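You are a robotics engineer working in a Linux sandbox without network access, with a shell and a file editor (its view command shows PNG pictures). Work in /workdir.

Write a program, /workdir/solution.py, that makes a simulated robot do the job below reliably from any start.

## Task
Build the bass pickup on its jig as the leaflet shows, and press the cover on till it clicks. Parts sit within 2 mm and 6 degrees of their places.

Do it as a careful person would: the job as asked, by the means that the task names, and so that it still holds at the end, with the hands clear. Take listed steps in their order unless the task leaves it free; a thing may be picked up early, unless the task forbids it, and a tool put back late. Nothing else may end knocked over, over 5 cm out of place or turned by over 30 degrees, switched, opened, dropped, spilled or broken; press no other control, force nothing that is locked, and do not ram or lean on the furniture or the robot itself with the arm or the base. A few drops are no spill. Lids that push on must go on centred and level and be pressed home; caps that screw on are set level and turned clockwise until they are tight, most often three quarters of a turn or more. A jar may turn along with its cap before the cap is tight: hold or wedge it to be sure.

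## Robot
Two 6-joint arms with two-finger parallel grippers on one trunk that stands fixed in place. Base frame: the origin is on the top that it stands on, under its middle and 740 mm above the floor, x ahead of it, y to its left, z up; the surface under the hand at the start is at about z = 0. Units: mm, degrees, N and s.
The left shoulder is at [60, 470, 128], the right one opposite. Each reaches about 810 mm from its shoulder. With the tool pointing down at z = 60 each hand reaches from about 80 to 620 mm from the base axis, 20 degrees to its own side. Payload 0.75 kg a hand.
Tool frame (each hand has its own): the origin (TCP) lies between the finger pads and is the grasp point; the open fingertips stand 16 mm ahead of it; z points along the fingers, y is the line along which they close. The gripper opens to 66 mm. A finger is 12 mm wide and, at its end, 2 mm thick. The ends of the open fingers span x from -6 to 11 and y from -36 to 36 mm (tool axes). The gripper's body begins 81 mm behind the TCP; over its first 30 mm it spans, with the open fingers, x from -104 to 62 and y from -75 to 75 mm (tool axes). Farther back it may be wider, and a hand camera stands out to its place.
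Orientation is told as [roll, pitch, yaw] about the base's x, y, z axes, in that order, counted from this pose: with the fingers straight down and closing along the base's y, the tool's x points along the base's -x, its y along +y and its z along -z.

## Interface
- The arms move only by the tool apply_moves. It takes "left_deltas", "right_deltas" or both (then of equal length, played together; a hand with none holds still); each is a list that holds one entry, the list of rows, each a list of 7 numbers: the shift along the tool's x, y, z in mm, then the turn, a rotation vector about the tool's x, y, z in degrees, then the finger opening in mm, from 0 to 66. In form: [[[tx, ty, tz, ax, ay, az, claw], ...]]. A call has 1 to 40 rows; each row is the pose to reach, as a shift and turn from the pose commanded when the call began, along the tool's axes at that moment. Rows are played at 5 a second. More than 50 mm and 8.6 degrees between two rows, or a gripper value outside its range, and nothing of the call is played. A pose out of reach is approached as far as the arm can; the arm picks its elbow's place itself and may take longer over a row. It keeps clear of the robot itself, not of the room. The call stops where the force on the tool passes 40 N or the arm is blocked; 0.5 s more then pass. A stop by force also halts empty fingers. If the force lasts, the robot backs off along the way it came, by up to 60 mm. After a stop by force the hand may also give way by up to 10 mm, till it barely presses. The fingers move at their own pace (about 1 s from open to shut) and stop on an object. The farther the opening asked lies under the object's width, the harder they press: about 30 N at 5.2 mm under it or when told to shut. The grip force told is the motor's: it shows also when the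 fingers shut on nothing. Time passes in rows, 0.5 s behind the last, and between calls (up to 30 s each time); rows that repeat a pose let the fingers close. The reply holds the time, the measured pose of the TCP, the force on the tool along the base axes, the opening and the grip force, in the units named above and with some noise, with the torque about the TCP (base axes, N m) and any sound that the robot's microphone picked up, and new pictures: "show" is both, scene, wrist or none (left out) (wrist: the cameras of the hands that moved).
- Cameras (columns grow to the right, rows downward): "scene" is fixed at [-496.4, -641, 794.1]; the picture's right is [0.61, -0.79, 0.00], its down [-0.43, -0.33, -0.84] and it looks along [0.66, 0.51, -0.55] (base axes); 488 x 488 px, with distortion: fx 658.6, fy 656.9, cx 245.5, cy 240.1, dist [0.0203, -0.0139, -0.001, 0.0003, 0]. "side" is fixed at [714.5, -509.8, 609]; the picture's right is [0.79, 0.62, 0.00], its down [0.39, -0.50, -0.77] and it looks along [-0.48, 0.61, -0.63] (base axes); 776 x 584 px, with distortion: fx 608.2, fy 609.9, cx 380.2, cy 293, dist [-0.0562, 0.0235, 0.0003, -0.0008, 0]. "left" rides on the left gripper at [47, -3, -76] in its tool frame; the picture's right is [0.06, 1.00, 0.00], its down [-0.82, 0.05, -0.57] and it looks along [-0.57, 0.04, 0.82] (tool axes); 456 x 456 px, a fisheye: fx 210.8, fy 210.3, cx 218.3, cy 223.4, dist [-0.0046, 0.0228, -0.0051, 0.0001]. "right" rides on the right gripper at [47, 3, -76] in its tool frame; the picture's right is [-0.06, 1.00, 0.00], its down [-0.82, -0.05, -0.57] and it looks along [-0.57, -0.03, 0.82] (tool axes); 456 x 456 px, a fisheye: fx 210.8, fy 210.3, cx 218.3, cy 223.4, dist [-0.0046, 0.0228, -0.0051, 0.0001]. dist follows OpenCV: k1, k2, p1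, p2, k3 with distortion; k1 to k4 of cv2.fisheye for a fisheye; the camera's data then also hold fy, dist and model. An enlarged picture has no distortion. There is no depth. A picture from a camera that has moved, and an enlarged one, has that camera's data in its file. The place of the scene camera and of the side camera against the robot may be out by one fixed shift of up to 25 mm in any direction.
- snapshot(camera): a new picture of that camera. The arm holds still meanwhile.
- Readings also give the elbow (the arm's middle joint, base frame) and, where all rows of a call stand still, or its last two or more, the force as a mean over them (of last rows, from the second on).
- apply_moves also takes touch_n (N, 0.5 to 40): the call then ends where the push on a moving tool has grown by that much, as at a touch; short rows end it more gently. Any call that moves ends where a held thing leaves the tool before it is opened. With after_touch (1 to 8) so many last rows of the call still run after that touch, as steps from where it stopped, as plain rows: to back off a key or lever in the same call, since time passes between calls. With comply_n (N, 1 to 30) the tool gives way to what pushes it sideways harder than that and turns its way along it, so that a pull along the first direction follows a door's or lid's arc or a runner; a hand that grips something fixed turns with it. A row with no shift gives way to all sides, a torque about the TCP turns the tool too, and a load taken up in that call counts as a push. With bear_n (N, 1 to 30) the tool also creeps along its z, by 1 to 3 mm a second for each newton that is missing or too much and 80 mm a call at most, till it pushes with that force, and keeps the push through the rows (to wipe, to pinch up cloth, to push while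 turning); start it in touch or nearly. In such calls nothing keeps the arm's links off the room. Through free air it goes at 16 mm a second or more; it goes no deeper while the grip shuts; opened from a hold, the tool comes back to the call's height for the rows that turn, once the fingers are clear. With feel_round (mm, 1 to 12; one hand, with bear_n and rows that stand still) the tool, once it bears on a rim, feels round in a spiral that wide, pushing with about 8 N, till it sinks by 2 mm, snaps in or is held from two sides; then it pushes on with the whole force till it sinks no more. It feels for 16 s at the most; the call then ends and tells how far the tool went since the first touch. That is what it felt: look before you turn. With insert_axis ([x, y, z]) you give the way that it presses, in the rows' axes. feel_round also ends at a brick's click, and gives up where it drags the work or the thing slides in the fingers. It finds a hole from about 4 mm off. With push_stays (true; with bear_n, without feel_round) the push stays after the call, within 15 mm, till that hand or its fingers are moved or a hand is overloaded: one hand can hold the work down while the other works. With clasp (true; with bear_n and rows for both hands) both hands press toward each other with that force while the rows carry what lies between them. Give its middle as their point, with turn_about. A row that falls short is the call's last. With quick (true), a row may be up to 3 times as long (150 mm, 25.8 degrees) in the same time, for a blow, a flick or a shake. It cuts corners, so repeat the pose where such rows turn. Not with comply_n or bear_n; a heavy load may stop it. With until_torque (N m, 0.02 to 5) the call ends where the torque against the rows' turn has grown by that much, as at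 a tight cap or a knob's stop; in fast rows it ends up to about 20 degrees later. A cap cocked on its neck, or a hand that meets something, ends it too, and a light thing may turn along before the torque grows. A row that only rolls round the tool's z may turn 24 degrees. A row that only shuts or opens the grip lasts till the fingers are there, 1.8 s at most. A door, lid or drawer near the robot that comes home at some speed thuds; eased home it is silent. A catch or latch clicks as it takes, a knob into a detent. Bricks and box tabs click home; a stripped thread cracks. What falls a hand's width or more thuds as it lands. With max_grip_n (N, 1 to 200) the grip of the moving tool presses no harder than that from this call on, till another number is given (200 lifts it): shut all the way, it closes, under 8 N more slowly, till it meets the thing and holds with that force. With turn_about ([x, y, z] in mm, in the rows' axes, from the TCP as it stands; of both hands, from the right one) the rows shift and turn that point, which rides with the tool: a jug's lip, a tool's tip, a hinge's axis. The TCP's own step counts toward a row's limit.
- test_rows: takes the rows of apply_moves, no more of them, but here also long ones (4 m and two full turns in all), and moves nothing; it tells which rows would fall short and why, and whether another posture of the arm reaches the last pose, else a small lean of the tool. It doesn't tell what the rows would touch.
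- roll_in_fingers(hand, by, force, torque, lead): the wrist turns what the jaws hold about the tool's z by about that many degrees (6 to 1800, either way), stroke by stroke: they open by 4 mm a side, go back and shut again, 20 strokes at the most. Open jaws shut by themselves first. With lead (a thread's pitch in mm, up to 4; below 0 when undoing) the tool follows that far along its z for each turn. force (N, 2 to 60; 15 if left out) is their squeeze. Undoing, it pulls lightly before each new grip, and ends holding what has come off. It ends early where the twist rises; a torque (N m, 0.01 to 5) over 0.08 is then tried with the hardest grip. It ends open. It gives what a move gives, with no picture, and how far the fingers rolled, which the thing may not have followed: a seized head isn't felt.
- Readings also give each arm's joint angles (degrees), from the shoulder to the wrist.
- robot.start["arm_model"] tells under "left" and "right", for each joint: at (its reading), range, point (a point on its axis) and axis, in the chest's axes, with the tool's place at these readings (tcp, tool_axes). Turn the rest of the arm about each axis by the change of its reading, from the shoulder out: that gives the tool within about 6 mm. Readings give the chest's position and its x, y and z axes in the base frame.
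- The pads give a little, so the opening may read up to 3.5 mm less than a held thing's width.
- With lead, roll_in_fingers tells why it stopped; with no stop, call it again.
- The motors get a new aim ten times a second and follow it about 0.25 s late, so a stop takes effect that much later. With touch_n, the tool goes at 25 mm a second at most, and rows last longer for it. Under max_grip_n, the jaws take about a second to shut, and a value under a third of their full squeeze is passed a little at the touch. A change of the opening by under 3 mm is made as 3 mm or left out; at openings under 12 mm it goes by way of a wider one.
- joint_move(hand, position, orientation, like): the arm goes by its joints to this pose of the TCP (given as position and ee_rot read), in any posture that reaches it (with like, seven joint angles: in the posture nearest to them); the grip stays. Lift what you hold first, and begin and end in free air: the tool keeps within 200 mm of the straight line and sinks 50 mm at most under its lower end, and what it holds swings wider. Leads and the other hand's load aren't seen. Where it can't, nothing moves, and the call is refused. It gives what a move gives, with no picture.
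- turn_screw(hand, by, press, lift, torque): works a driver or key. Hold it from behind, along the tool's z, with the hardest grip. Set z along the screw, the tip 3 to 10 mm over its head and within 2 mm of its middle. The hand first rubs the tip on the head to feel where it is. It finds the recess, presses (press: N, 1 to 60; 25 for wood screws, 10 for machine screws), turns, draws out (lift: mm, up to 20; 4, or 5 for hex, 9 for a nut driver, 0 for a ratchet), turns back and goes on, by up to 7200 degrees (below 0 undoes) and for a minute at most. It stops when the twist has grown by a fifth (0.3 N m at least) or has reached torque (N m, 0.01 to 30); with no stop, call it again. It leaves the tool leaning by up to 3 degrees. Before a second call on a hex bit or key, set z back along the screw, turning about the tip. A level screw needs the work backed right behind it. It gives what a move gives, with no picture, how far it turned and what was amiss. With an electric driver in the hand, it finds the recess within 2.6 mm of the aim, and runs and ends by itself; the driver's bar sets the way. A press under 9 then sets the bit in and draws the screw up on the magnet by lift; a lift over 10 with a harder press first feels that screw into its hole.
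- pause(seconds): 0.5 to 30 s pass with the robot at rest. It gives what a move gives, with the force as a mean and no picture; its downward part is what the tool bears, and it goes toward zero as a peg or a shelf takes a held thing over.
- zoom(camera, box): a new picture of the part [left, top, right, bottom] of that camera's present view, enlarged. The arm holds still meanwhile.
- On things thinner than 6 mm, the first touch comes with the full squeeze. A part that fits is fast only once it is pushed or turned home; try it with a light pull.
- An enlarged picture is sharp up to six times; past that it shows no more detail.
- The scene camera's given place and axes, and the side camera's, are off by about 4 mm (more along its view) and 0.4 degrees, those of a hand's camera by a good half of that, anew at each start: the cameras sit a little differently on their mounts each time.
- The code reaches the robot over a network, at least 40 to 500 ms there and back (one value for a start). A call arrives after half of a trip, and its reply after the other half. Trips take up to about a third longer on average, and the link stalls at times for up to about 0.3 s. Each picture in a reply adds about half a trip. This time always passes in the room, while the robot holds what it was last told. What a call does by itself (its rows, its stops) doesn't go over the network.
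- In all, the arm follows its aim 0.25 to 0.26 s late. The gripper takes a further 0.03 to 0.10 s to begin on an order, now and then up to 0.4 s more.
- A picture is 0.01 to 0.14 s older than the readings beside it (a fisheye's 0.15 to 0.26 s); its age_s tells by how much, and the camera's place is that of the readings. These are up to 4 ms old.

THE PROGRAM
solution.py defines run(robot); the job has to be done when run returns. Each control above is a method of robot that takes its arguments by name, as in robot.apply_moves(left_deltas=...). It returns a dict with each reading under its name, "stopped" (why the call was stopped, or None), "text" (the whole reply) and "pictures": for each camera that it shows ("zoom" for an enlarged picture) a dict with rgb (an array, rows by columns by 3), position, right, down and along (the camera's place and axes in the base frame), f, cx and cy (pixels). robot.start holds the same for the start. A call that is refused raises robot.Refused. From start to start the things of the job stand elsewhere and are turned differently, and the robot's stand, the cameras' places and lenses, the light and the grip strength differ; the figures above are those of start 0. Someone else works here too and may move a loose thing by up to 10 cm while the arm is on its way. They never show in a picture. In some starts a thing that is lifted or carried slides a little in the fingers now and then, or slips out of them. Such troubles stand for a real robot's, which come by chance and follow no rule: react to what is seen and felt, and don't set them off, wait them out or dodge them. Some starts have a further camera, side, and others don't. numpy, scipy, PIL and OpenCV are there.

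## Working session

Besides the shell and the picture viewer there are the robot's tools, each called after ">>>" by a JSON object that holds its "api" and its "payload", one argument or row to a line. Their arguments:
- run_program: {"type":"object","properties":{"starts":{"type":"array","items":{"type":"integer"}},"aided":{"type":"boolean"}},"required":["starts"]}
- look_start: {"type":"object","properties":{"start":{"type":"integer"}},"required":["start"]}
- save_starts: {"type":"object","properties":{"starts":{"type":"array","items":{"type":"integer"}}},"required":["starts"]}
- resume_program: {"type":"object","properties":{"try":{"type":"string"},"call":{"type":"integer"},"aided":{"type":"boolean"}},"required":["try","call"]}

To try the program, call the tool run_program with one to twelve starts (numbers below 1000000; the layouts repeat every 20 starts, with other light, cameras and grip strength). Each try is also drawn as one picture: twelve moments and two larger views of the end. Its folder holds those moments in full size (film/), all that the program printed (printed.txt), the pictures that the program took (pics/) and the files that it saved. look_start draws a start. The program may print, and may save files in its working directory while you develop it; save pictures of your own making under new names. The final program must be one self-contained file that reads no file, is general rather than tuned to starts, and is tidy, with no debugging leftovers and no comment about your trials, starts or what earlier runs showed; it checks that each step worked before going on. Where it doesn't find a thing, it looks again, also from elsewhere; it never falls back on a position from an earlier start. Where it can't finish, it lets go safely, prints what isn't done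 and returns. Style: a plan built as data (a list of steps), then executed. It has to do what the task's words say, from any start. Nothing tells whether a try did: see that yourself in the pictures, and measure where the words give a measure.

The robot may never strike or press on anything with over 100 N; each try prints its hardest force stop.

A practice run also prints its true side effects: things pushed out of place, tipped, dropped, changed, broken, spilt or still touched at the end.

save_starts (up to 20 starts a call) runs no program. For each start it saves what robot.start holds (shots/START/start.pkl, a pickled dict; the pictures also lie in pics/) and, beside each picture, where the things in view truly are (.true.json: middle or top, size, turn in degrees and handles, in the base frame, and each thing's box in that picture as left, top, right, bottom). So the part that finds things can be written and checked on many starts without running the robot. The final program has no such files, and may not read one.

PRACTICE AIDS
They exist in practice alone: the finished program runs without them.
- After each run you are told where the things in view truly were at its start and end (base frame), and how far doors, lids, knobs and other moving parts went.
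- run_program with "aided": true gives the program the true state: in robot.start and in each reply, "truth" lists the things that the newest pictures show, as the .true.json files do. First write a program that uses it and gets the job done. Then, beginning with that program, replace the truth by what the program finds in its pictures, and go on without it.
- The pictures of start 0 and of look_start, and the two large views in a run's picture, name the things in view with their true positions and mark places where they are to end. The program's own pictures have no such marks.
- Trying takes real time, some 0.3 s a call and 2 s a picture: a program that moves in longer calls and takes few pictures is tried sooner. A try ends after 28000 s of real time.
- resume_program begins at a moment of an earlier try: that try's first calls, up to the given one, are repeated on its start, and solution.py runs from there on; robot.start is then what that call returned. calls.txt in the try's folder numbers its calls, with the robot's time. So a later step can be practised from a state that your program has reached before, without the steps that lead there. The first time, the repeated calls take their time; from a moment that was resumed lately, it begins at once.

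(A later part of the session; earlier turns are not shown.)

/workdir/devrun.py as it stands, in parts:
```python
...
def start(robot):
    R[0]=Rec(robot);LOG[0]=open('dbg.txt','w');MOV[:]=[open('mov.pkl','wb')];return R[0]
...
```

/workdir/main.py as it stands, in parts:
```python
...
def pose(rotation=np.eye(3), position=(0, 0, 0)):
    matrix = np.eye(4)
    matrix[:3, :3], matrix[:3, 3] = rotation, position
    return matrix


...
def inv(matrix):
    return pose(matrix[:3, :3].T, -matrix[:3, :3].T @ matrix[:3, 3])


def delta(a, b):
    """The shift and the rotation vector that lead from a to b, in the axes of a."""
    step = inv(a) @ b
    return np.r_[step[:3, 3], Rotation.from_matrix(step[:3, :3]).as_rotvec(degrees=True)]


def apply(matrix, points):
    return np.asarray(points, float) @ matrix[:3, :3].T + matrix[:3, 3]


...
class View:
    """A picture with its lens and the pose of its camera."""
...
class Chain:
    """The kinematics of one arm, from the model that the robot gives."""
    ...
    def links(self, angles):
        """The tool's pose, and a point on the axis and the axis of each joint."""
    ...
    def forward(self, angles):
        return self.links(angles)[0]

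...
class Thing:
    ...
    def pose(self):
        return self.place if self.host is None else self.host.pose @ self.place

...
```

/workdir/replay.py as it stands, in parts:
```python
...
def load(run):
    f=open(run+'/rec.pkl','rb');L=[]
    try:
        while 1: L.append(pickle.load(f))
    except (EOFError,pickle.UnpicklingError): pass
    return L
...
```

```bash
cd /workdir && cat src/e_finding.py src/f_bench.py src/g_calibration.py src/h_survey.py
```

```text
# ---------------------------------------------------------------- finding things from afar

LEAFLET_WIDTH, LEAFLET_DEPTH, LEAFLET_HEIGHT = 420., 193., 265.


def leaflet_distance(at, points):
    """How far points lie outside the leaflet's stand; its frame is at its front foot, x backwards."""
    x, y, z = apply(inv(at), points).T
    slope = np.hypot(LEAFLET_DEPTH, LEAFLET_HEIGHT)
    return np.max([(z * LEAFLET_DEPTH - x * LEAFLET_HEIGHT) / slope, np.abs(y) - LEAFLET_WIDTH / 2,
                   z - LEAFLET_HEIGHT], axis=0)


def spot_jig(view):
    """The jig's pose in a wide picture from an arm that may not be calibrated yet, or None."""
    corner = view.pose[:2, 3] - 350
    image, valid = top_view(view, view.rgb, 16, (corner, corner + 700), .5)
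    red, green, blue = np.log(image.astype(np.float32) + 10).transpose(2, 0, 1)
    mask = ((blue - red > .45) & (blue - green > .2) & valid).astype(np.uint8)
    outlines, _ = cv2.findContours(mask, cv2.RETR_EXTERNAL, cv2.CHAIN_APPROX_SIMPLE)
    starts = []
    for blob in sorted(outlines, key=cv2.contourArea)[-4:]:
        middle, sides, angle = cv2.minAreaRect(blob)
        if 35 < max(sides) < 130 and min(sides) > 25:
            for extra in (0, 90):
                guess = shift(*corner + 2 * np.array(middle)) @ turn(z=angle + extra)
                starts += hunt(view, JIG.shape, guess, 30, turns=(-5, 0, 5), count=2)
    at, quality = best_fit([view], JIG.shape, starts, (30, 30, 30, 5, 5, 10),
                           reaches=(12, 9, 6, 4, 3, 2, 1.5))
    return at if quality > .55 else None
# ---------------------------------------------------------------- the bench: what lies where

@dataclass(eq=False)
class Thing:
    """A thing on the bench.  Once built in, its place is kept relative to its host."""
    kind: Kind
    place: np.ndarray
    host: 'Thing' = None

    @property
    def pose(self):
        return self.place if self.host is None else self.host.pose @ self.place

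    @pose.setter
    def pose(self, value):
        self.place = value if self.host is None else inv(self.host.pose) @ value

    @property
    def middle(self):
        return apply(self.pose, (0, 0, self.kind.size[2] / 2))

    def corners(self):
        a, b, height = self.kind.size
        return apply(self.pose, list(itertools.product((-a / 2, a / 2), (-b / 2, b / 2), (0, height))))

    def distance(self, points):
        """How far the points lie outside the thing's bounding box."""
        half = np.array(self.kind.size) / 2
        beyond = np.abs(apply(inv(self.pose), points) - half * UP) - half
        return np.linalg.norm(np.maximum(beyond, 0), axis=1) + np.minimum(beyond.max(1), 0)


def raised(at, height):
    return shift(z=height) @ at


def finger_points(opening):
    """Points on the outline of the fingers' ends, in the tool frame."""
    points = []
    for back in (0, 3, 6, 10, 15, 21, 28, 36):
        xs = np.linspace(-1.2 - .37 * back, 8.6 + .21 * back, 4)
        for x, y, side in itertools.product(xs, (.1 * back, 1.4 + .39 * back), (1, -1)):
            points.append((x, side * (opening / 2 + y), 16 - back))
    return np.array(points)


def body_points():
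    """Points on the roots of the fingers, the rail, the cameras and the wrist, in the tool frame."""
    boxes = (((-35, 22), (-55, 55), (-80, -42)), ((-45, 25), (-77, 77), (-108, -82)),
             ((35, 56), (-12, 12), (-97, -76)), ((-122, -65), (-26, 26), (-140, -93)),
             ((-45, 45), (-45, 45), (-240, -110)))
    return np.array([point for box in boxes
                     for point in itertools.product(*[np.linspace(*side, 3) for side in box])])


BODY = body_points()
TRAVEL_HEIGHT = 95.


class Bench:
    """The two arms and what is known of the things before them."""

    def __init__(self, robot):
        self.robot = robot
        self.arms = [Arm(robot, hand) for hand in ('left', 'right')]
        self.things = []
        self.jig = None
        self.leaflet = None

    def loose(self, kind):
        return [thing for thing in self.things if thing.kind is kind and thing.host is None]

    def others(self, thing, within=120.):
        """The shapes near a thing that may hide parts of it."""
        held = [arm.load for arm in self.arms]
        return [(other.kind.shape, other.pose) for other in self.things
                if other is not thing and other not in held and other.kind not in (BLOCK, BOARD)
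                and np.linalg.norm(other.middle - thing.middle) < within]

    def room(self, points, skip=()):
        """The least distance of the points from the known things."""
        middle = points.mean(0)
        span = np.linalg.norm(points - middle, axis=1).max() + 160
        return min([thing.distance(points).min() for thing in self.things
                    if thing not in skip and np.linalg.norm(thing.middle - middle) < span], default=99.)

    def body_room(self, tool):
        """The least distance of the hand's body from the table, the trunk, the leaflet and the things."""
        points = apply(tool, BODY)
        gaps = [points[:, 2].min(), np.hypot(*points[:, :2].T).min() - 50, self.room(points)]
        if self.leaflet is not None:
            gaps.append(leaflet_distance(self.leaflet, points).min())
        return min(gaps)

    def strain(self, arm, tool):
        """What speaks against a pose of the tool: 0 if nothing does, 100 or more if it is not to be had."""
        angles = arm.chain.posture(tool)
        if angles is None:
            return 1000.
        stretch = np.linalg.norm(apply(tool, arm.chain.wrist) - arm.chain.shoulder) / arm.chain.span
        to_limit = np.minimum(angles - arm.chain.limits[:, 0], arm.chain.limits[:, 1] - angles).min() / DEG
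        return (np.interp(stretch, (.88, .95, .975, .99), (0, 4, 20, 100))
                + np.interp(to_limit, (3, 8, 20), (100, 10, 0))
                + np.interp(angles[4] / DEG, (10, 20, 35), (100, 10, 0))
                + np.interp(self.body_room(tool), (3, 10, 25), (100, 10, 0)))

    def travel(self, arm, target):
        """Goes to a pose over the top of everything on the bench."""
        for other in self.arms:
            if other is not arm and np.linalg.norm(other.tip - apply(target, TIP)) < 330:
                self.park(other)
        here = arm.tool
        if np.linalg.norm(delta(here, target).reshape(2, 3) / [[45], [12]]) < 1:
            return arm.move(target, pace=15)
        over = [self.lifted(arm, at) for at in (here, target)]
        return arm.move(*over, target)

    @staticmethod
    def lifted(arm, tool):
        """The pose at travelling height over a pose, drawn in if the arm is too short for it."""
        tool = raised(tool, max(TRAVEL_HEIGHT - apply(tool, TIP)[2], 0))
        reach = apply(tool, arm.chain.wrist) - arm.chain.shoulder
        excess = max(np.linalg.norm(reach) - .96 * arm.chain.span, 0)
        return shift(*-unit(reach[:2]) * excess) @ tool

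    @staticmethod
    def rest_pose(arm):
        return tool_pose((270, 430 * arm.side, 170), -20 * arm.side)

    def park(self, arm):
        arm.move(self.lifted(arm, arm.tool), self.rest_pose(arm))

    def easiest(self, arm, tools):
        """The pose among these that suits the arm best, and its strain."""
        strains = [self.strain(arm, tool) for tool in tools]
        return tools[int(np.argmin(strains))], min(strains)
# ---------------------------------------------------------------- calibration

LOOKOUTS = ((300, 60), (250, 160), (330, -30), (220, 0))
# Views of the jig: the hand's turn from the arm's own bearing, its lean and the camera's distance.
CALIBRATION_VIEWS = ((0, -25, 190), (-65, -10, 165), (65, -10, 165), (0, -10, 240),
                     (130, 15, 165), (-130, 15, 165), (180, 25, 200))


def bearing(arm, point):
    return np.arctan2(*(point[:2] - arm.chain.shoulder[:2])[::-1]) / DEG


def viewpoint(bench, arm, point, yaw, lean, distance):
    """A pose from which the camera sees a point above the fingertips, drawn in if need be."""
    tool = tool_pose((0, 0, 0), yaw, lean)
    camera = tool @ arm.mount
    sight = unit(camera[:3, 2] - .5 * camera[:3, 1])
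    return bench.lifted(arm, shift(*point - sight * distance - camera[:3, 3]) @ tool)


def search_jig(bench, arm):
    """Looks for the jig from one place after another."""
    known = [] if bench.jig is None else [bench.jig.pose[:2, 3]]
    for place in known + list(LOOKOUTS):
        point = np.r_[place, 0]
        bench.travel(arm, viewpoint(bench, arm, point, bearing(arm, point), -15, 290))
        at = spot_jig(arm.glance())
        if at is not None:
            return at
    raise Setback('the jig is nowhere to be seen')


def sight_jig(bench, arm):
    """Pairs of the arm's angles and the jig's pose in the camera's frame, from several sides."""
    at, sightings = search_jig(bench, arm), []
    for yaw, lean, distance in CALIBRATION_VIEWS:
        middle = np.r_[at[:2, 3], 16]
        tool = viewpoint(bench, arm, middle, bearing(arm, middle) + yaw, lean, distance)
        if bench.strain(arm, tool) > 50:
            continue
        bench.travel(arm, tool)
        seen = spot_jig(arm.glance())
        if seen is not None:
            view = arm.look(Thing(JIG, seen).corners(), 0)
            at, quality = fit([view], JIG.shape, seen, (10, 10, 10, 3, 3, 3))
            if quality > .6:
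                sightings.append((arm, view.angles, inv(view.pose) @ at))
    return sightings


def calibrate(bench):
    """Finds the joints' offsets that make all views of the jig agree on one jig lying flat."""
    sightings = []
    for arm in bench.arms:
        sightings += sight_jig(bench, arm)
        bench.park(arm)
    if min(sum(arm is seer for seer, _, _ in sightings) for arm in bench.arms) < 3:
        raise Setback('the jig was seen from too few sides')

    def seen_jigs(offsets):
        own = dict(zip(bench.arms, offsets))
        return [arm.chain.forward(angles + own[arm][:6] * DEG) @ turn(*own[arm][6:]) @ arm.mount @ seen
                for arm, angles, seen in sightings]

    def misses(x):
        jig = first @ twist([*x[18:20], 0, 0, 0, x[20]])
        return np.array([delta(jig, facing(seen, jig)) for seen in seen_jigs(x[:18].reshape(2, 9))])

    def residuals(x):
        return np.r_[(misses(x) / [.4, .4, .4, .2, .2, .2]).ravel(),
                     (x[:18].reshape(2, 9) / np.repeat([2, .2], [6, 3])).ravel()]

    first = level(seen_jigs(np.zeros((2, 9)))[0])
    x = least_squares(residuals, np.zeros(21)).x
    x = least_squares(residuals, x, loss='soft_l1').x
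    dbg('cal', x[:9], x[9:18], 'rms', np.sqrt((misses(x) ** 2).mean(0)), len(sightings))  #DBG
    if np.abs(misses(x)[:, :3]).max() > 3:
        raise Setback('the views of the jig disagree')
    for arm, offsets in zip(bench.arms, x[:18].reshape(2, 9)):
        arm.offsets, arm.mount = offsets[:6] * DEG, turn(*offsets[6:]) @ arm.mount
    bench.jig = Thing(JIG, first @ twist([*x[18:20], 0, 0, 0, x[20]]))
    bench.things = [bench.jig]


def facing(at, like):
    """The pose of a thing whose ends are alike, turned to face the same way as another."""
    return at if at[:3, 0] @ like[:3, 0] >= 0 else at @ turn(z=180)


def get_ready(bench):
    """Takes both hands aside and lets each camera find its own fingers."""
    for arm in bench.arms:
        arm.jump(bench.rest_pose(arm))
    for arm in bench.arms:
        for yaw in (0, 40, -40):
            arm.move(bench.rest_pose(arm) @ turn(z=yaw))
            if arm.find_mount():
                break
        else:
            raise Setback(f'the {arm.hand} camera does not see its fingers')
# ---------------------------------------------------------------- surveying the bench

# Places on the table at which a camera is aimed, for the left arm and for the right one.
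SURVEY = (((190, 200), (300, 170), (380, 240), (270, 300)),
          ((130, -130), (250, -100), (380, -120), (390, -240), (270, -260), (140, -260)))


def survey_views(bench):
    views = []
    for arm, places in zip(bench.arms, SURVEY):
        for place in places:
            point = np.r_[place, 0]
            tools = [viewpoint(bench, arm, point, yaw, 0, 200) for yaw in (0, -30, 30, -60, 60)]
            bench.travel(arm, bench.easiest(arm, tools)[0])
            views.append(arm.glance())
        bench.park(arm)
    return views
```

```bash
cd /workdir && cat src/i_handling.py src/j_seating.py solution.py devrun.py replay.py an7.py mont.py; ls runs
```

```text
# ---------------------------------------------------------------- taking a part

@dataclass
class Grasp:
    """How a part is taken: the arm, the tool's pose in the part's frame, and the opening before."""
    arm: Arm
    tool: np.ndarray
    opening: float
    pick_turn: np.ndarray    # which of the part's like poses it is taken in
    place_turn: np.ndarray   # and which it is put down in
    cost: float


def like_turns(kind):
    """The turns after which a part looks the same."""
    return [turn(z=angle) for angle in range(0, 360, 30 if kind is POLE else 180)]


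def plan_grasp(bench, thing, goal, arms):
    """The best way to take a part so that the same hand can set it down at the goal."""
    kind, best = thing.kind, None
    for arm, lean in itertools.product(arms, (0, -10, 10, -20, 20, -30, 30)):
        tool = tool_pose((0, 0, kind.grip_height), 0, lean)
        turns = like_turns(kind)
        placing = [bench.strain(arm, raised(goal @ like @ tool, kind.entry)) for like in turns]
        picking = []
        for like in turns:
            at = thing.pose @ like @ tool
            strain = bench.strain(arm, at)
            for gap in (5, 3.5, 2.5):
                opening = kind.size[1] + 2 * gap
                room = bench.room(apply(at, finger_points(opening)), [thing])
                picking.append((strain + np.interp(room, (-1, 1, 4), (60, 10, 0)) + 2 * (5 - gap), opening, like))
        cost, opening, like = min(picking, key=lambda item: item[0])
        cost += min(placing) + abs(lean) * .15 + max(lean, 0) * .1
        if best is None or cost < best.cost:
            best = Grasp(arm, tool, opening, like, turns[int(np.argmin(placing))], cost)
    return best


def measure(bench, arm, thing, radius):
    """Looks closely at a loose part and corrects its pose; tells how far it was off."""
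    view = arm.look(thing.corners(), radius + 4)
    others, shape = bench.others(thing), thing.kind.shape
    spread = (5, 5, .3, .2, .2, .01) if thing.kind is POLE else (5, 5, 1, 1, 1, 4)
    starts = hunt(view, shape, thing.pose, radius, (0,) if thing.kind is POLE else (-4, 0, 4), others)
    at, quality = best_fit([view], shape, starts, spread, others=others)
    dbg('measure', thing.kind.name, quality, delta(thing.pose, at))  #DBG
    show(view, (shape, at, others), tag='measure')  #DBG
    if quality < .4:
        raise Setback(f'the {thing.kind.name} is not where it was seen')
    moved = np.linalg.norm(at[:3, 3] - thing.pose[:3, 3])
    thing.pose = at
    return moved


def take(bench, thing, grasp):
    """Picks a part up; gives its pose in the tool's frame."""
    arm, kind = grasp.arm, thing.kind
    thing.pose = thing.pose @ grasp.pick_turn
    above = kind.size[2] - kind.grip_height if kind is not PLATE else 8
    arm.opening = OPEN
    bench.travel(arm, raised(thing.pose @ grasp.tool, above + 22))
    measure(bench, arm, thing, 14)
    arm.opening = grasp.opening
    tool = thing.pose @ grasp.tool
    arm.settle(raised(tool, above + 4), 1., 2.)
    arm.settle(tool, .8, .8, 4, 5)
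    dbg('at grasp', delta(tool, arm.tool))  #DBG
    arm.grip(0., 7)
    dbg('closed', arm.width, delta(tool, arm.tool))  #DBG
    if not kind.size[1] - 4.5 < arm.width < kind.size[1] + 1.5:
        raise Setback(f'the fingers missed the {kind.name}')
    arm.load = thing
    held = inv(arm.tool) @ thing.pose
    arm.move(raised(arm.tool, 30), pace=6)
    return held
# ---------------------------------------------------------------- seating a part

def sight_held(view, kind, held, radius=3.):
    """The pose in the tool's frame of the part in the fingers, and how well it fits."""
    start, pads = view.tool @ held, view.tool @ shift(*TIP - 4 * UP)
    starts = [start] + hunt(view, kind.shape, start, radius, (-4, 0, 4), frame=pads, axes=(0, 2, 4), count=2)
    at, quality = best_fit([view], kind.shape, starts, (2, .7, 2, 1, 4, 1), frame=pads,
                           reaches=(1.5, 1, .6, .4))
    return inv(view.tool) @ at, quality


def sight_work(bench, view, host, radius):
    """Corrects the pose of the jig, and that of the host on it, by a picture."""
    jig = bench.jig
    others = bench.others(jig)
    starts = [jig.pose]
    if radius:
        starts += hunt(view, JIG.shape, jig.pose, radius, (-2, 0, 2), others, count=2)
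    at, quality = best_fit([view], JIG.shape, starts, (3, 3, 1, .5, .5, 2), others=others,
                           reaches=(3, 1.5, .8, .5) if radius else (1.5, .8, .5))
    dbg(' jig', quality, delta(jig.pose, at))  #DBG
    if quality < .4:
        raise Setback('the jig is not where it was')
    jig.pose = at
    if host is not jig:
        at, quality = fit([view], host.kind.shape, host.pose, (.5, .5, .1, .05, .05, .4),
                          (1, .6, .4), bench.others(host))
        dbg(' host', quality, delta(host.pose, at))  #DBG
        host.pose = at


def sight(bench, arm, host, seat, held, radius=0.):
    """Looks at the held part and its seat; gives its pose in the tool and as seen from the seat."""
    thing = arm.load
    thing.pose = arm.tool @ held
    around = Thing(host.kind if thing.kind is POLE else PLATE, host.pose)
    view = arm.look(np.vstack([thing.corners(), around.corners()]), 12)
    before = held
    held, quality = sight_held(view, thing.kind, held)
    dbg(' held', quality, delta(before, held))  #DBG
    thing.pose = view.tool @ held
    shown = [(thing.kind.shape, thing.pose, ())]  #DBG
    blockers = list(view.blockers)  #DBG
    view.blockers.append((thing.kind.shape, inv(view.pose) @ thing.pose))
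    sight_work(bench, view, host, radius)
    view.blockers = blockers  #DBG
    own = [(thing.kind.shape, thing.pose)]  #DBG
    show(view, *shown, (JIG.shape, bench.jig.pose, bench.others(bench.jig) + own), *[(host.kind.shape, host.pose, bench.others(host) + own)] * (host is not bench.jig), tag='sight')  #DBG
    off = delta(host.pose @ seat, thing.pose)
    dbg('sight', off, 'F', arm.force)  #DBG
    return held, off


def seat_part(bench, arm, host, seat, held):
    """Brings the held part down onto its seat on the host and lets it go."""
    thing = arm.load
    kind = thing.kind

    def over(height):
        return host.pose @ seat @ shift(z=height) @ inv(held)

    bench.travel(arm, over(kind.entry + 14))
    held, off = sight(bench, arm, host, seat, held, 10)
    for attempt in range(12):
        arm.settle(over(kind.entry + 3), kind.play, 1.2, 4)
        held, off = sight(bench, arm, host, seat, held)
        if np.hypot(*off[:2]) > 1.5 * kind.play:
            continue
        arm.move(over(max(kind.entry - 4.5, -1.5)), pace=2.5, free=False)
        held, off = sight(bench, arm, host, seat, held)
        if off[2] < kind.entry - 2:
            break
    else:
        raise Setback(f'the {kind.name} does not go onto its seat')
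    dbg('IN', kind.name, attempt)  #DBG
    arm.move(raised(arm.tool, kind.release - off[2]), pace=2.5, free=False)
    held, off = sight(bench, arm, host, seat, held)
    arm.grip(kind.size[1] + 6)
    arm.load = None
    thing.host, thing.place = host, seat
    arm.move(raised(arm.tool, 35), pace=6)
    arm.grip(OPEN, 3)
    view = arm.look(bench.jig.corners(), 0)
    sight_work(bench, view, host, 3)
    at, quality = fit([view], kind.shape, thing.pose, (1, 1, 3, 2, 2, 1), others=bench.others(thing))
    show(view, (kind.shape, at, bench.others(thing)), tag='check')  #DBG
    dbg('CHECK', kind.name, quality, delta(thing.pose, at))  #DBG
import sys
sys.path.insert(0,'/workdir')
from devrun import *
def run(robot):
    robot=start(robot);b=M.Bench(robot)
    M.get_ready(b)
    M.calibrate(b);dbg('jig',b.jig.pose[:2,3],M.heading(b.jig.pose))
    views=M.survey_views(b);save_state(b,'state.pkl',views)
    true_things(b,robot.start['truth'])
    for a in b.arms:
        for yaw in(40,-40):
            a.move(b.rest_pose(a)@M.turn(z=yaw),show='wrist');dbg(M.delta(a.told_mount,M.inv(a.told)@M.View(a.reply['pictures'][a.hand]).pose))
    def put(kind,host,seat,arm):
        t=b.loose(kind)[0];g=M.plan_grasp(b,t,host.pose@seat,[arm]);dbg('GRASP',kind.name,g.cost,g.opening,M.tilt(g.tool))
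        held=M.take(b,t,g);M.seat_part(b,arm,host,seat@g.place_turn,held);return t
    L,Rr=b.arms
    try:
        p=put(M.PLATE,b.jig,M.shift(z=26),L)
        put(M.BAR,p,M.shift(z=2),L)
        cs=[put(M.COIL,p,M.shift(0,y,8.25),Rr) for y in M.COIL_ROWS]
        for x in M.POLE_SLOTS[:3]: put(M.POLE,cs[0],M.shift(x,0,-6.25),Rr)
    except M.Setback as e: print(e)
import pickle,sys,time,traceback,numpy as np,cv2
sys.path.insert(0,'/workdir')
import main as M
np.set_printoptions(precision=2,suppress=True,linewidth=200)
def slim(r):
    r=dict(r)
    if 'pictures' in r: r['pictures']={k:{a:b for a,b in p.items()} for k,p in r['pictures'].items()}
    return r
class Rec:
    def __init__(s,robot):
        s.robot=robot;s.start=robot.start;s.Refused=robot.Refused;s.n=0;s.t=0;s.f=open('rec.pkl','wb');pickle.dump(slim(robot.start),s.f)
        s.truth=robot.start.get('truth',[])
    def __getattr__(s,name):
        def call(**k):
            r=getattr(s.robot,name)(**k);s.n+=1;s.t=r.get('t',s.t)
            pickle.dump((name,k,slim(r)),s.f)
            if r.get('truth'): s.truth=r['truth']
            if r.get('stopped') or 'sound' in r.get('text','') or 'click' in r.get('text',''): dbg('!!',r.get('stopped'),[l for l in r['text'].split('\n') if not l.startswith(('left_','right_','chest'))])
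            return r
        return call
R=[None];LOG=[None];FITS=[]
def dbg(*a):
    print('[%d %.0fs]'%(R[0].n,R[0].t),*[np.round(x,2) if isinstance(x,float) else x for x in a],file=LOG[0],flush=True)
def show(view,*items,tag=''):
    im=cv2.resize(view.rgb[...,::-1],None,fx=1.5,fy=1.5,interpolation=cv2.INTER_CUBIC).copy()
    for (shape,at,others),col in zip(items,[(255,0,255),(0,255,255),(0,0,255),(255,255,0)]*9):
        for p in view.edges(shape,at,others)[1]: cv2.circle(im,tuple(np.round(((p+.5)*1.5-.5)*16).astype(int)),10,col,-1,cv2.LINE_AA,4)
    cv2.imwrite('o%04d_%s.jpg'%(R[0].n,tag),im)
MOV=[]
def dbg2(*a): pickle.dump((R[0].n,)+a,MOV[0]);MOV[0].flush()
M.dbg2=dbg2;M.dbg=dbg;M.show=show
def start(robot):
    R[0]=Rec(robot);LOG[0]=open('dbg.txt','w');MOV[:]=[open('mov.pkl','wb')];return R[0]
def save_state(bench,name,extra=None):
    arms=[{k:v for k,v in a.__dict__.items() if k not in('robot','reply')} for a in bench.arms]
    pickle.dump((arms,{k:v for k,v in bench.__dict__.items() if k not in('robot','arms')},extra),open(name,'wb'))
def true_things(bench,truth):
    K={'brass baseplate':M.PLATE,'ferrite bar':M.BAR,'copper coil':M.COIL,'steel pole':M.POLE,'pickup cover':M.COVER,'pole block':M.BLOCK,'shell board':M.BOARD}
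    for t in truth:
        if t['name'] in K and t['tilt']==0:
            k=K[t['name']];bench.things.append(M.Thing(k,M.shift(*t['centre'][:2],t['foot_top_z'][0])@M.turn(z=t['yaw']+(90 if k in(M.BLOCK,M.BOARD) else 0))))
        if 'leaflet' in t['name']: bench.leaflet=M.shift(*t['centre'][:2])@M.turn(z=t['yaw']+90)@M.shift(-96.5)
# python replay.py runs/NNN_startS [solution.py] : feeds recorded replies to the present code (output in /tmp/rp)
import pickle,sys,os,runpy,shutil
def load(run):
    f=open(run+'/rec.pkl','rb');L=[]
    try:
        while 1: L.append(pickle.load(f))
    except (EOFError,pickle.UnpicklingError): pass
    return L
class End(BaseException): pass
class Fake:
    class Refused(Exception): pass
    def __init__(s,L): s.start=L[0];s.L=L;s.i=0
    def __getattr__(s,name):
        def call(**k):
            s.i+=1
            if s.i>=len(s.L): raise End('end of record')
            if s.L[s.i][0]!=name: raise End(f'diverged at {s.i}: {name} vs {s.L[s.i][0]}')
            return s.L[s.i][2]
        return call
if __name__=='__main__':
    L=load(sys.argv[1]);sol=os.path.abspath(sys.argv[2] if len(sys.argv)>2 else 'solution.py')
    shutil.rmtree('/tmp/rp',ignore_errors=True);os.makedirs('/tmp/rp');os.chdir('/tmp/rp')
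    try: runpy.run_path(sol)['run'](Fake(L))
    except End as e: print(e)
import pickle,sys,numpy as np
from replay import load
import main as M
np.set_printoptions(precision=2,suppress=True,linewidth=200,sign=' ',floatmode='fixed')
run=sys.argv[1];L=load(run);f=open(run+'/mov.pkl','rb');ch={h:M.Chain(L[0],h) for h in('left','right')}
while 1:
    try: n,_,h,free,b,e,q,aim,sag=pickle.load(f)
    except EOFError: break
    if not int(sys.argv[2])<=n<=int(sys.argv[3]): continue
    c=ch[h];P=M.apply(c.forward(e),M.TIP);d=M.apply(c.forward(q),M.TIP)-P;u=M.unit(P[:2]-c.shoulder[:2])
    print(n,h[0],int(free),'need',np.clip((e-b)/M.DEG,-9,9),'miss',(q-e)/M.DEG,'sag',sag/M.DEG,'rtz',np.array([d[:2]@u,d[1]*u[0]-d[0]*u[1],d[2]]))
import sys,cv2,numpy as np
def mont(ims,cols=3,size=None,labels=None):
    if size: ims=[cv2.resize(i,(size,int(size*i.shape[0]/i.shape[1])),interpolation=cv2.INTER_AREA if size<i.shape[1] else cv2.INTER_CUBIC) for i in ims]
    h=max(i.shape[0] for i in ims);w=max(i.shape[1] for i in ims)
    rows=(len(ims)+cols-1)//cols
    M=np.zeros((rows*h,cols*w,3),np.uint8)
    for k,i in enumerate(ims):
        y,x=k//cols*h,k%cols*w
        M[y:y+i.shape[0],x:x+i.shape[1]]=i
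        if labels: cv2.putText(M,str(labels[k]),(x+3,y+14),0,0.45,(0,255,255),1)
    return M
if __name__=='__main__':
    out,cols,size=sys.argv[1],int(sys.argv[2]),int(sys.argv[3])
    fs=sys.argv[4:]
    cv2.imwrite(out,mont([cv2.imread(f) for f in fs],cols,size,['/'.join(f.split('/')[-3::2]) for f in fs]))
002_start0
003_start1
004_start1
005_start1
006_start1
006_start5
007_start1
008_start1
008_start16
009_start0
010_start1
011_start1
011_start5
012_start1
012_start16
013_start18
```

```bash
cd /workdir && tail -60 runs/013_start18/dbg.txt | cut -c1-170; ls runs/013_start18 | head -80 | tr '\n' ' '
```

```text
[129 234s]  jig 0.92 [ 0.08  0.13 -0.02 -0.1  -0.03 -0.05]
[129 234s]  host 0.79 [ 0.37  0.16  0.   -0.01  0.01  0.13]
[129 234s] sight [-1.43 -0.34  6.26  0.11 -0.76 -0.12] F [-4.8  8.4 -2.4]
[132 238s]  held 0.86 [ 0.63 -0.02 -0.25  0.05  0.79  0.11]
[132 238s]  jig 0.93 [-0.01  0.02 -0.22  0.01 -0.03 -0.01]
[132 238s]  host 0.81 [ 0.03  0.    0.   -0.01  0.01 -0.03]
[132 238s] sight [ 0.33 -0.8   5.32  0.17  1.05  0.2 ] F [-7.4 12.4 -0.8]
[134 240s]  held 0.81 [-0.96  0.03  0.75  0.07  1.53 -0.11]
[134 240s]  jig 0.92 [ 0.42 -0.2  -0.07  0.15 -0.01  0.1 ]
[134 240s]  host 0.86 [-0.07 -0.15  0.01 -0.01  0.01  0.01]
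[134 240s] sight [-1.12 -0.13 -0.14  0.08  1.77 -0.05] F [ 5.4 -8.7 -1.6]
[134 240s] IN ferrite bar 6
[136 242s]  held 0.78 [-0.6  -0.2   1.68  0.03 -3.18 -0.26]
[136 242s]  jig 0.91 [-0.5   0.13 -0.01 -0.06 -0.   -0.04]
[136 242s]  host 0.82 [ 0.01  0.11  0.   -0.    0.01  0.04]
[136 242s] sight [-1.09 -0.33  1.6   0.02 -1.62 -0.31] F [ 5.3 -6.9 -0.6]
[140 248s]  jig 0.88 [-0.05 -0.41  0.19  0.12  0.06  0.03]
[140 248s]  host 0.86 [ 0.1  -0.25  0.05  0.    0.02 -0.15]
[140 248s] CHECK ferrite bar 0.77 [ 0.13 -0.24  1.28  0.44 -1.45  0.16]
[140 248s] GRASP coil 7.16 32 150.0
[143 260s] measure coil 0.81 [ 2.34  0.84 -0.8   0.13 -0.02 -0.49]
[148 268s] at grasp [ 0.44  0.05 -0.49  0.03  0.07  0.14]
[149 270s] closed 21.4 [-0.43 -0.15 -0.8  -0.07 -0.03  0.14]
[153 282s]  held 0.68 [ 1.28 -0.14  0.35  0.27 -0.2  -0.24]
[153 282s]  jig 0.88 [ 0.37 -0.02 -0.48  0.19  0.17 -0.02]
[153 282s]  host 0.85 [ 0.49 -0.04  0.03 -0.02 -0.    0.15]
[153 282s] sight [-0.28  2.04 21.42  0.49  0.28 -0.13] F [-2.9 -2.7  1.1]
[158 288s]  held 0.7 [ 0.5  -0.19 -0.11 -0.87 -0.38  0.07]
[158 288s]  jig 0.87 [ 0.05 -0.1  -0.02  0.32 -0.    0.02]
[158 288s]  host 0.78 [ 0.06 -0.23  0.02 -0.01 -0.01 -0.07]
[158 288s] sight [-0.88 -0.18 13.47 -1.27 -0.09  0.38] F [ 4.2  4.4 -3.1]
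[161 291s]  held 0.72 [ 0.04 -0.1  -0.02 -0.57 -0.07  0.02]
[161 291s]  jig 0.87 [-0.29 -0.04 -0.59  0.1   0.02 -0.1 ]
[161 291s]  host 0.81 [ 0.09 -0.07  0.02 -0.   -0.01  0.06]
[161 291s] sight [-1.42 -0.79 13.49 -0.52  0.03 -0.05] F [12.2 14.5 -0.7]
[163 293s]  held 0.71 [-0.54  0.09  0.28  0.12  0.4  -0.05]
[163 293s]  jig 0.86 [ 0.28  0.14  0.78 -0.08 -0.03  0.11]
[163 293s]  host 0.82 [ 0.11  0.04  0.04 -0.01 -0.01  0.02]
[163 293s] sight [-2.41 -0.49 12.72 -0.23  0.53 -0.26] F [-5.6 -8.4 -0.3]
[168 299s]  held 0.69 [ 0.7  -0.17 -0.37 -0.5  -0.46  0.08]
[168 299s]  jig 0.88 [ 0.16  0.02 -0.08 -0.01  0.04 -0.01]
[168 299s]  host 0.76 [ 0.51 -0.13  0.12 -0.01 -0.02  0.15]
[168 299s] sight [ 0.53 -0.86 11.81 -0.67 -0.46 -0.09] F [ 4.3  5.7 -1.6]
[170 301s]  held 0.69 [-0.71  0.11  0.33  0.31  0.5  -0.12]
[170 301s]  jig 0.88 [-0.05 -0.    0.1   0.02 -0.02 -0.03]
[170 301s]  host 0.4 [ 0.81 -0.78  0.03 -0.01 -0.    0.11]
[170 301s] sight [-0.83 -1.45 13.68  0.02  0.66 -0.1 ] F [-10.7 -13.1  -0.7]
[175 307s]  held 0.71 [ 0.57 -0.16 -0.28 -0.44 -0.52  0.09]
[175 307s]  jig 0.89 [-0.13 -0.09  0.39 -0.09 -0.03 -0.01]
[175 307s]  host 0.27 [-0.83 -0.69  0.03 -0.   -0.    0.38]
[175 307s] sight [-0.14 -2.16 10.9  -0.52 -0.64 -0.35] F [-6.5 -8.3 -0.8]
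[180 313s]  held 0.77 [-0.81  0.34  0.78  1.02  0.07 -0.1 ]
[180 313s]  jig 0.9 [-0.58 -0.23  1.33  0.27 -0.17 -0.04]
[180 313s]  host 0.14 [ 0.25  0.12 -0.01 -0.    0.    0.08]
[180 313s] sight [-0.35 -2.81  7.37  0.23  0.02 -0.08] F [ -6.3 -11.3   4.5]
[185 320s]  held 0.85 [-0.29  0.08  0.48  0.54  1.04 -0.19]
[185 320s]  jig 0.63 [ 0.1  -1.56  0.09 -0.01 -0.03 -0.76]
[185 320s]  host 0.0 [ 0.  0.  0.  0. -0.  0.]
[185 320s] sight [ 0.05 -1.14  0.84 -0.52  0.05  0.05] F [-0.2 -1.3 13.9]
[187 324s] !! stopped in row 5 (right hand): the force on the tool passed its limit at 42 N (the readings are from after the stop); the commanded pose is now the measured
calls.txt dbg.txt film film.png mov.pkl o0078_measure.jpg o0084_sight.jpg o0089_sight.jpg o0091_sight.jpg o0093_sight.jpg o0097_check.jpg o0099_measure.jpg o0106_sight.jpg o0110_sight.jpg o0115_sight.jpg o0117_sight.jpg o0120_sight.jpg o0122_sight.jpg o0124_sight.jpg o0129_sight.jpg o0132_sight.jpg o0134_sight.jpg o0136_sight.jpg o0140_check.jpg o0143_measure.jpg o0153_sight.jpg o0158_sight.jpg o0161_sight.jpg o0163_sight.jpg o0168_sight.jpg o0170_sight.jpg o0175_sight.jpg o0180_sight.jpg o0185_sight.jpg pics printed.txt rec.pkl solution.py state.pkl 
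```

View /workdir/start0/pics/000_side.png

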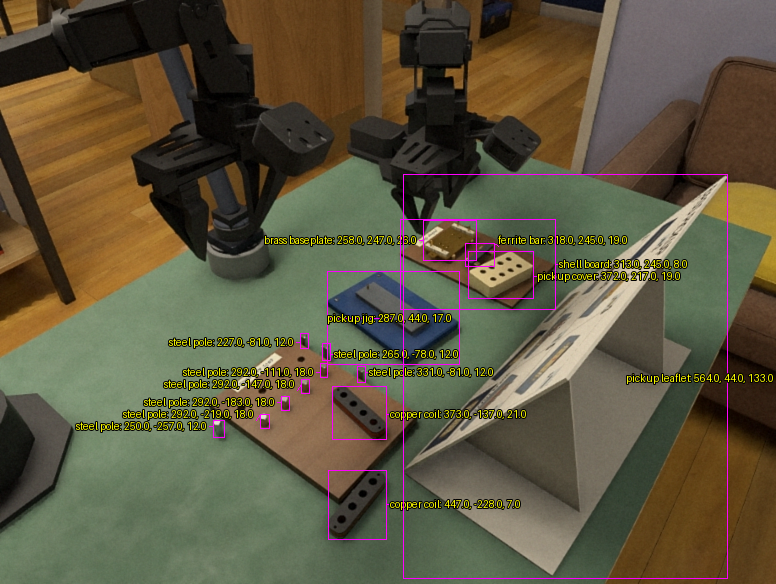

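```bash
cd /workdir && cat > /tmp/chk.py <<'E'
import sys,runpy
sys.path.insert(0,'/workdir')
import main as M, numpy as np, devrun
old=M.sight_work
def sw(bench,view,host,radius):
    old(bench,view,host,radius)
    R=host.pose[:3,:3];print(devrun.R[0].n,'%.1e'%np.abs(R.T@R-np.eye(3)).max(),end=' | ')
M.sight_work=sw
run=runpy.run_path('/workdir/runs/013_start18/solution.py')['run']
E
python replay.py runs/013_start18 /tmp/chk.py | tail -3
```

```text
84 1.9e-15 | 89 5.0e-15 | 91 1.5e-14 | 93 4.4e-14 | 97 4.0e-13 | 106 1.8e-11 | 110 9.7e-11 | 115 4.2e-10 | 117 1.7e-09 | 120 6.1e-09 | 122 2.2e-08 | 124 7.6e-08 | 129 2.6e-07 | 132 8.7e-07 | 134 2.9e-06 | 136 9.6e-06 | 140 3.8e-05 | 153 1.9e-04 | 158 7.9e-04 | 161 3.0e-03 | 163 1.1e-02 | 168 3.7e-02 | 170 1.2e-01 | 175 3.6e-01 | 180 7.7e-01 | 185 9.9e-01 | the right arm was stopped: stopped in row 5 (right hand): the force on the tool passed its limit at 42 N (the readings are from after the stop); the commanded pose is now the measured one
```

```bash
cd /workdir && cat > an8.py <<'E'
import pickle,sys,numpy as np,glob
from replay import load
import main as M
np.set_printoptions(precision=2,suppress=True,linewidth=200,sign=' ',floatmode='fixed')
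for run in sys.argv[1:]:
    L=load(run);f=open(run+'/mov.pkl','rb');ch={h:M.Chain(L[0],h) for h in('left','right')};D={'left':[],'right':[]}
    while 1:
        try: n,_,h,free,b,e,q,aim,sag=pickle.load(f)
        except EOFError: break
        if not free or n>168: continue
        c=ch[h];T,P,A=c.links(q);lead=aim-e-sag
        # lever arms of a mass at the wrist/hand about each axis
        com=M.apply(T,(0,0,-110))
        lev=np.einsum('ij,ij->i',A,np.cross(com-P,[0,0,-1.]))
        D[h].append((np.abs(e-b)/M.DEG,np.sign(e-b),(aim-q)/M.DEG,lev,n))
    for h in D:
        print(run,h,len(D[h]))
        for j in range(6):
            d=[x for x in D[h] if x[0][j]>.5]
            X=np.array([[1,x[3][j]/500,x[1][j]] for x in d]);y=np.array([x[2][j] for x in d])
            co=np.linalg.lstsq(X,y,rcond=None)[0];print('  j',j,len(d),'c0,lever,slack',co,'rms %.2f'%np.std(y-X@co),'lev range',np.array([X[:,1].min(),X[:,1].max()]))
E
ls runs/*/mov.pkl; python an8.py runs/013_start18; python - <<'E'
import sys
sys.path.insert(0,'/workdir')
from replay import load
L=load('/workdir/runs/013_start18')
print(L[100][2]['text'])
for n,k,r in L[76:80]:
    if n=='zoom':p=r['pictures']['zoom'];print(k,p['rgb'].shape,p['f'],p['cx'],p['cy'],p.keys())
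E
```

```text
runs/013_start18/mov.pkl
runs/013_start18 left 51
  j 0 4 c0,lever,slack [-0.08  0.00  0.08] rms 0.18 lev range [ 0.00  0.00]
  j 1 24 c0,lever,slack [ 0.32 -1.49  0.59] rms 0.24 lev range [ 0.43  1.05]
  j 2 24 c0,lever,slack [-0.31 -0.54  0.58] rms 0.20 lev range [ 0.45  0.60]
  j 3 1 c0,lever,slack [ 0.13  0.00  0.13] rms 0.00 lev range [ 0.00  0.00]
  j 4 25 c0,lever,slack [ 0.03 -1.10  0.25] rms 0.20 lev range [-0.01  0.00]
  j 5 7 c0,lever,slack [     0.03  41796.93      0.27] rms 0.10 lev range [-0.00  0.00]
runs/013_start18 right 37
  j 0 2 c0,lever,slack [-0.12  0.00  0.12] rms 0.07 lev range [ 0.00  0.00]
  j 1 13 c0,lever,slack [ 0.55 -1.64  0.64] rms 0.26 lev range [ 0.43  1.15]
  j 2 14 c0,lever,slack [-0.42 -0.46  0.49] rms 0.28 lev range [ 0.48  0.63]
  j 3 3 c0,lever,slack [  -4.75 -123.65   -4.76] rms 0.00 lev range [-0.08  0.00]
  j 4 10 c0,lever,slack [ 0.04 -2.94  0.14] rms 0.19 lev range [-0.07  0.03]
  j 5 11 c0,lever,slack [ -0.00 170.99   0.32] rms 0.14 lev range [-0.00  0.00]
t: 197.5
left_position: [327.1, 235.3, 40.0]
left_ee_rot: [1.3, 3.7, -88.7]
left_force: [-4.6, 5.2, 0.5]
left_torque: [0.1, 0.04, 0.02]
left_gripper_width: 22.3
left_grasp_force: 0.1
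left_joint angles: [43.3, 10.9, 0.0, 114.0, -4.3, 56.8, -43.1]
left_elbow: [144.2, 391.2, 411.0]
right_position: [274.5, -427.2, 188.9]
right_ee_rot: [-1.1, -1.2, 60.0]
right_force: [0.9, 1.5, 0.1]
right_torque: [0.01, -0.02, -0.1]
right_gripper_width: 66.0
right_grasp_force: 0.0
right_joint angles: [11.2, -27.4, 0.0, 123.8, 0.1, 82.0, -48.8]
right_elbow: [-23.0, -485.8, 422.1]
left joints allow a turn about the tool's z of: [130.0, -210.0]
chest position: [0.0, 0.1, 128.0]
chest axes: [[1.0, 0.0, 0.0], [0.0, 1.0, 0.0], [0.0, 0.0, 1.0]]
{'camera': 'left', 'box': [89.05067682850859, 28.564457877575194, 368.6223748460649, 308.1361558951315]} (456, 456, 3) 142.3 150.6 305.0 dict_keys(['position', 'right', 'down', 'along', 'f', 'cx', 'cy', 'age_s', 'rgb'])
```

```bash
cd /workdir && python - <<'E'
import sys,numpy as np
sys.path.insert(0,'/workdir')
from replay import load
import main as M
np.set_printoptions(precision=3,suppress=True,linewidth=200)
L=load('/workdir/runs/013_start18')
for i,(n,k,r) in enumerate(L[1:],1):
    if n=='apply_moves' and r.get('pictures'):
        for h,p in r['pictures'].items():
            axes=M.Rotation.from_euler('xyz',r[h+'_ee_rot'],degrees=True).as_matrix()
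            T=M.pose(axes,r[h+'_position'])@M.DOWN
            m=M.inv(T)@M.View(p).pose
            print(i,h,p['position'],r[h+'_position'],m[:3,3],p['along'],p['age_s'])
for i in range(76,100):
    n,k,r=L[i]
    if n=='zoom': print(i,r['pictures']['zoom']['position'],r['pictures']['zoom']['age_s'])
E
```

```text
4 left [226.5 444.4 262.9] [272.1, 430.1, 187.3] [ 47.484  -1.727 -75.773] [ 0.556 -0.162 -0.815] 0.189
6 right [ 226.8 -442.1  261.2] [271.3, -429.3, 185.7] [ 46.331   2.848 -75.43 ] [ 0.552  0.159 -0.819] 0.185
73 left [246.6 468.6 262. ] [273.2, 435.2, 182.7] [ 47.934  -2.315 -76.214] [ 0.327 -0.403 -0.855] 0.19
74 left [230.6 412.5 263.1] [273.6, 437.2, 189.0] [ 46.881  -1.97  -75.817] [ 0.523  0.304 -0.796] 0.175
75 right [ 233.2 -407.8  258. ] [276.7, -426.1, 183.0] [ 46.71    3.026 -75.24 ] [ 0.535 -0.223 -0.815] 0.191
76 right [ 247.6 -466.7  262.3] [274.9, -427.0, 187.9] [ 46.725   2.479 -75.282] [ 0.338  0.484 -0.807] 0.187
78 [261.1 283.6 131.9] 0.173
84 [322.7  86.5 128.6] 0.2
89 [321.4  86.  121.2] 0.173
91 [321.3  86.7 114.6] 0.192
93 [321.3  86.6 112.6] 0.199
97 [320.7  86.9 146.2] 0.194
99 [319.7 283.7 138.7] 0.189
```

```bash
cd /workdir && python - <<'E'
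import sys,numpy as np,pickle
sys.path.insert(0,'/workdir')
import main as M
np.set_printoptions(precision=2,suppress=True,linewidth=200)
for s in range(0,20,2):
    r=pickle.load(open(f'shots/{s}/start.pkl','rb'));o=[]
    for h in('left','right'):
        p=r['pictures'][h]
        axes=M.Rotation.from_euler('xyz',r[h+'_ee_rot'],degrees=True).as_matrix()
        T=M.pose(axes,r[h+'_position'])@M.DOWN
        c=M.Chain(r,h)
        m=M.inv(T)@M.View(p).pose
        o+=[m[:3,3],M.Rotation.from_matrix(m[:3,:3]).as_rotvec(degrees=True),M.delta(T,c.forward(np.array(r[h+'_joint angles'])[M.JOINTS]*M.DEG))[:3]]
    print(s,*o)
E
```

```text
0 [ 47.54  -1.95 -75.9 ] [-28.08 -26.47  83.59] [ 0.59 -0.5   0.18] [ 46.5    3.29 -74.89] [-26.85 -28.62  90.21] [-0.06 -0.02  0.1 ]
2 [ 45.96  -2.68 -75.6 ] [-28.03 -26.41  83.64] [ 0.02 -0.11 -0.26] [ 46.59   2.38 -75.1 ] [-26.87 -28.46  90.25] [-0.22  0.14  0.34]
4 [ 46.26  -2.18 -75.89] [-28.1  -26.45  83.53] [-0.17  0.13  0.5 ] [ 46.44   2.14 -74.99] [-26.85 -28.54  90.17] [0.2  0.39 0.33]
6 [ 46.63  -3.79 -76.13] [-28.12 -26.44  83.63] [-0.6   0.13 -0.08] [ 47.74   2.75 -74.88] [-26.94 -28.51  90.16] [ 0.08  0.28 -0.25]
8 [ 47.75  -2.61 -75.9 ] [-28.03 -26.46  83.57] [0.17 0.27 0.26] [ 46.91   3.29 -75.21] [-26.83 -28.58  90.22] [ 0.1  -0.17  0.2 ]
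10 [ 48.03  -2.98 -76.3 ] [-28.11 -26.35  83.52] [0.04 0.11 0.01] [ 46.97   3.31 -75.13] [-26.9  -28.5   90.13] [-0.23 -0.05 -0.04]
12 [ 47.65  -3.27 -75.9 ] [-28.08 -26.55  83.57] [-0.42  0.22  0.42] [ 47.19   3.44 -75.4 ] [-26.89 -28.59  90.24] [-0.04  0.22 -0.26]
14 [ 47.83  -2.59 -76.21] [-28.06 -26.54  83.58] [-0.03  0.14  0.16] [ 46.52   3.38 -75.03] [-26.94 -28.57  90.14] [-0.42  0.09 -0.25]
16 [ 46.07  -2.24 -75.98] [-28.17 -26.38  83.57] [-0.05  0.25  0.33] [ 46.45   2.46 -75.09] [-26.93 -28.47  90.15] [ 0.12 -0.02 -0.02]
18 [ 47.04  -2.01 -76.01] [-28.08 -26.57  83.64] [ 0.34 -0.03  0.33] [ 46.51   2.71 -75.08] [-26.86 -28.65  90.24] [-0.04 -0.06  0.11]
```

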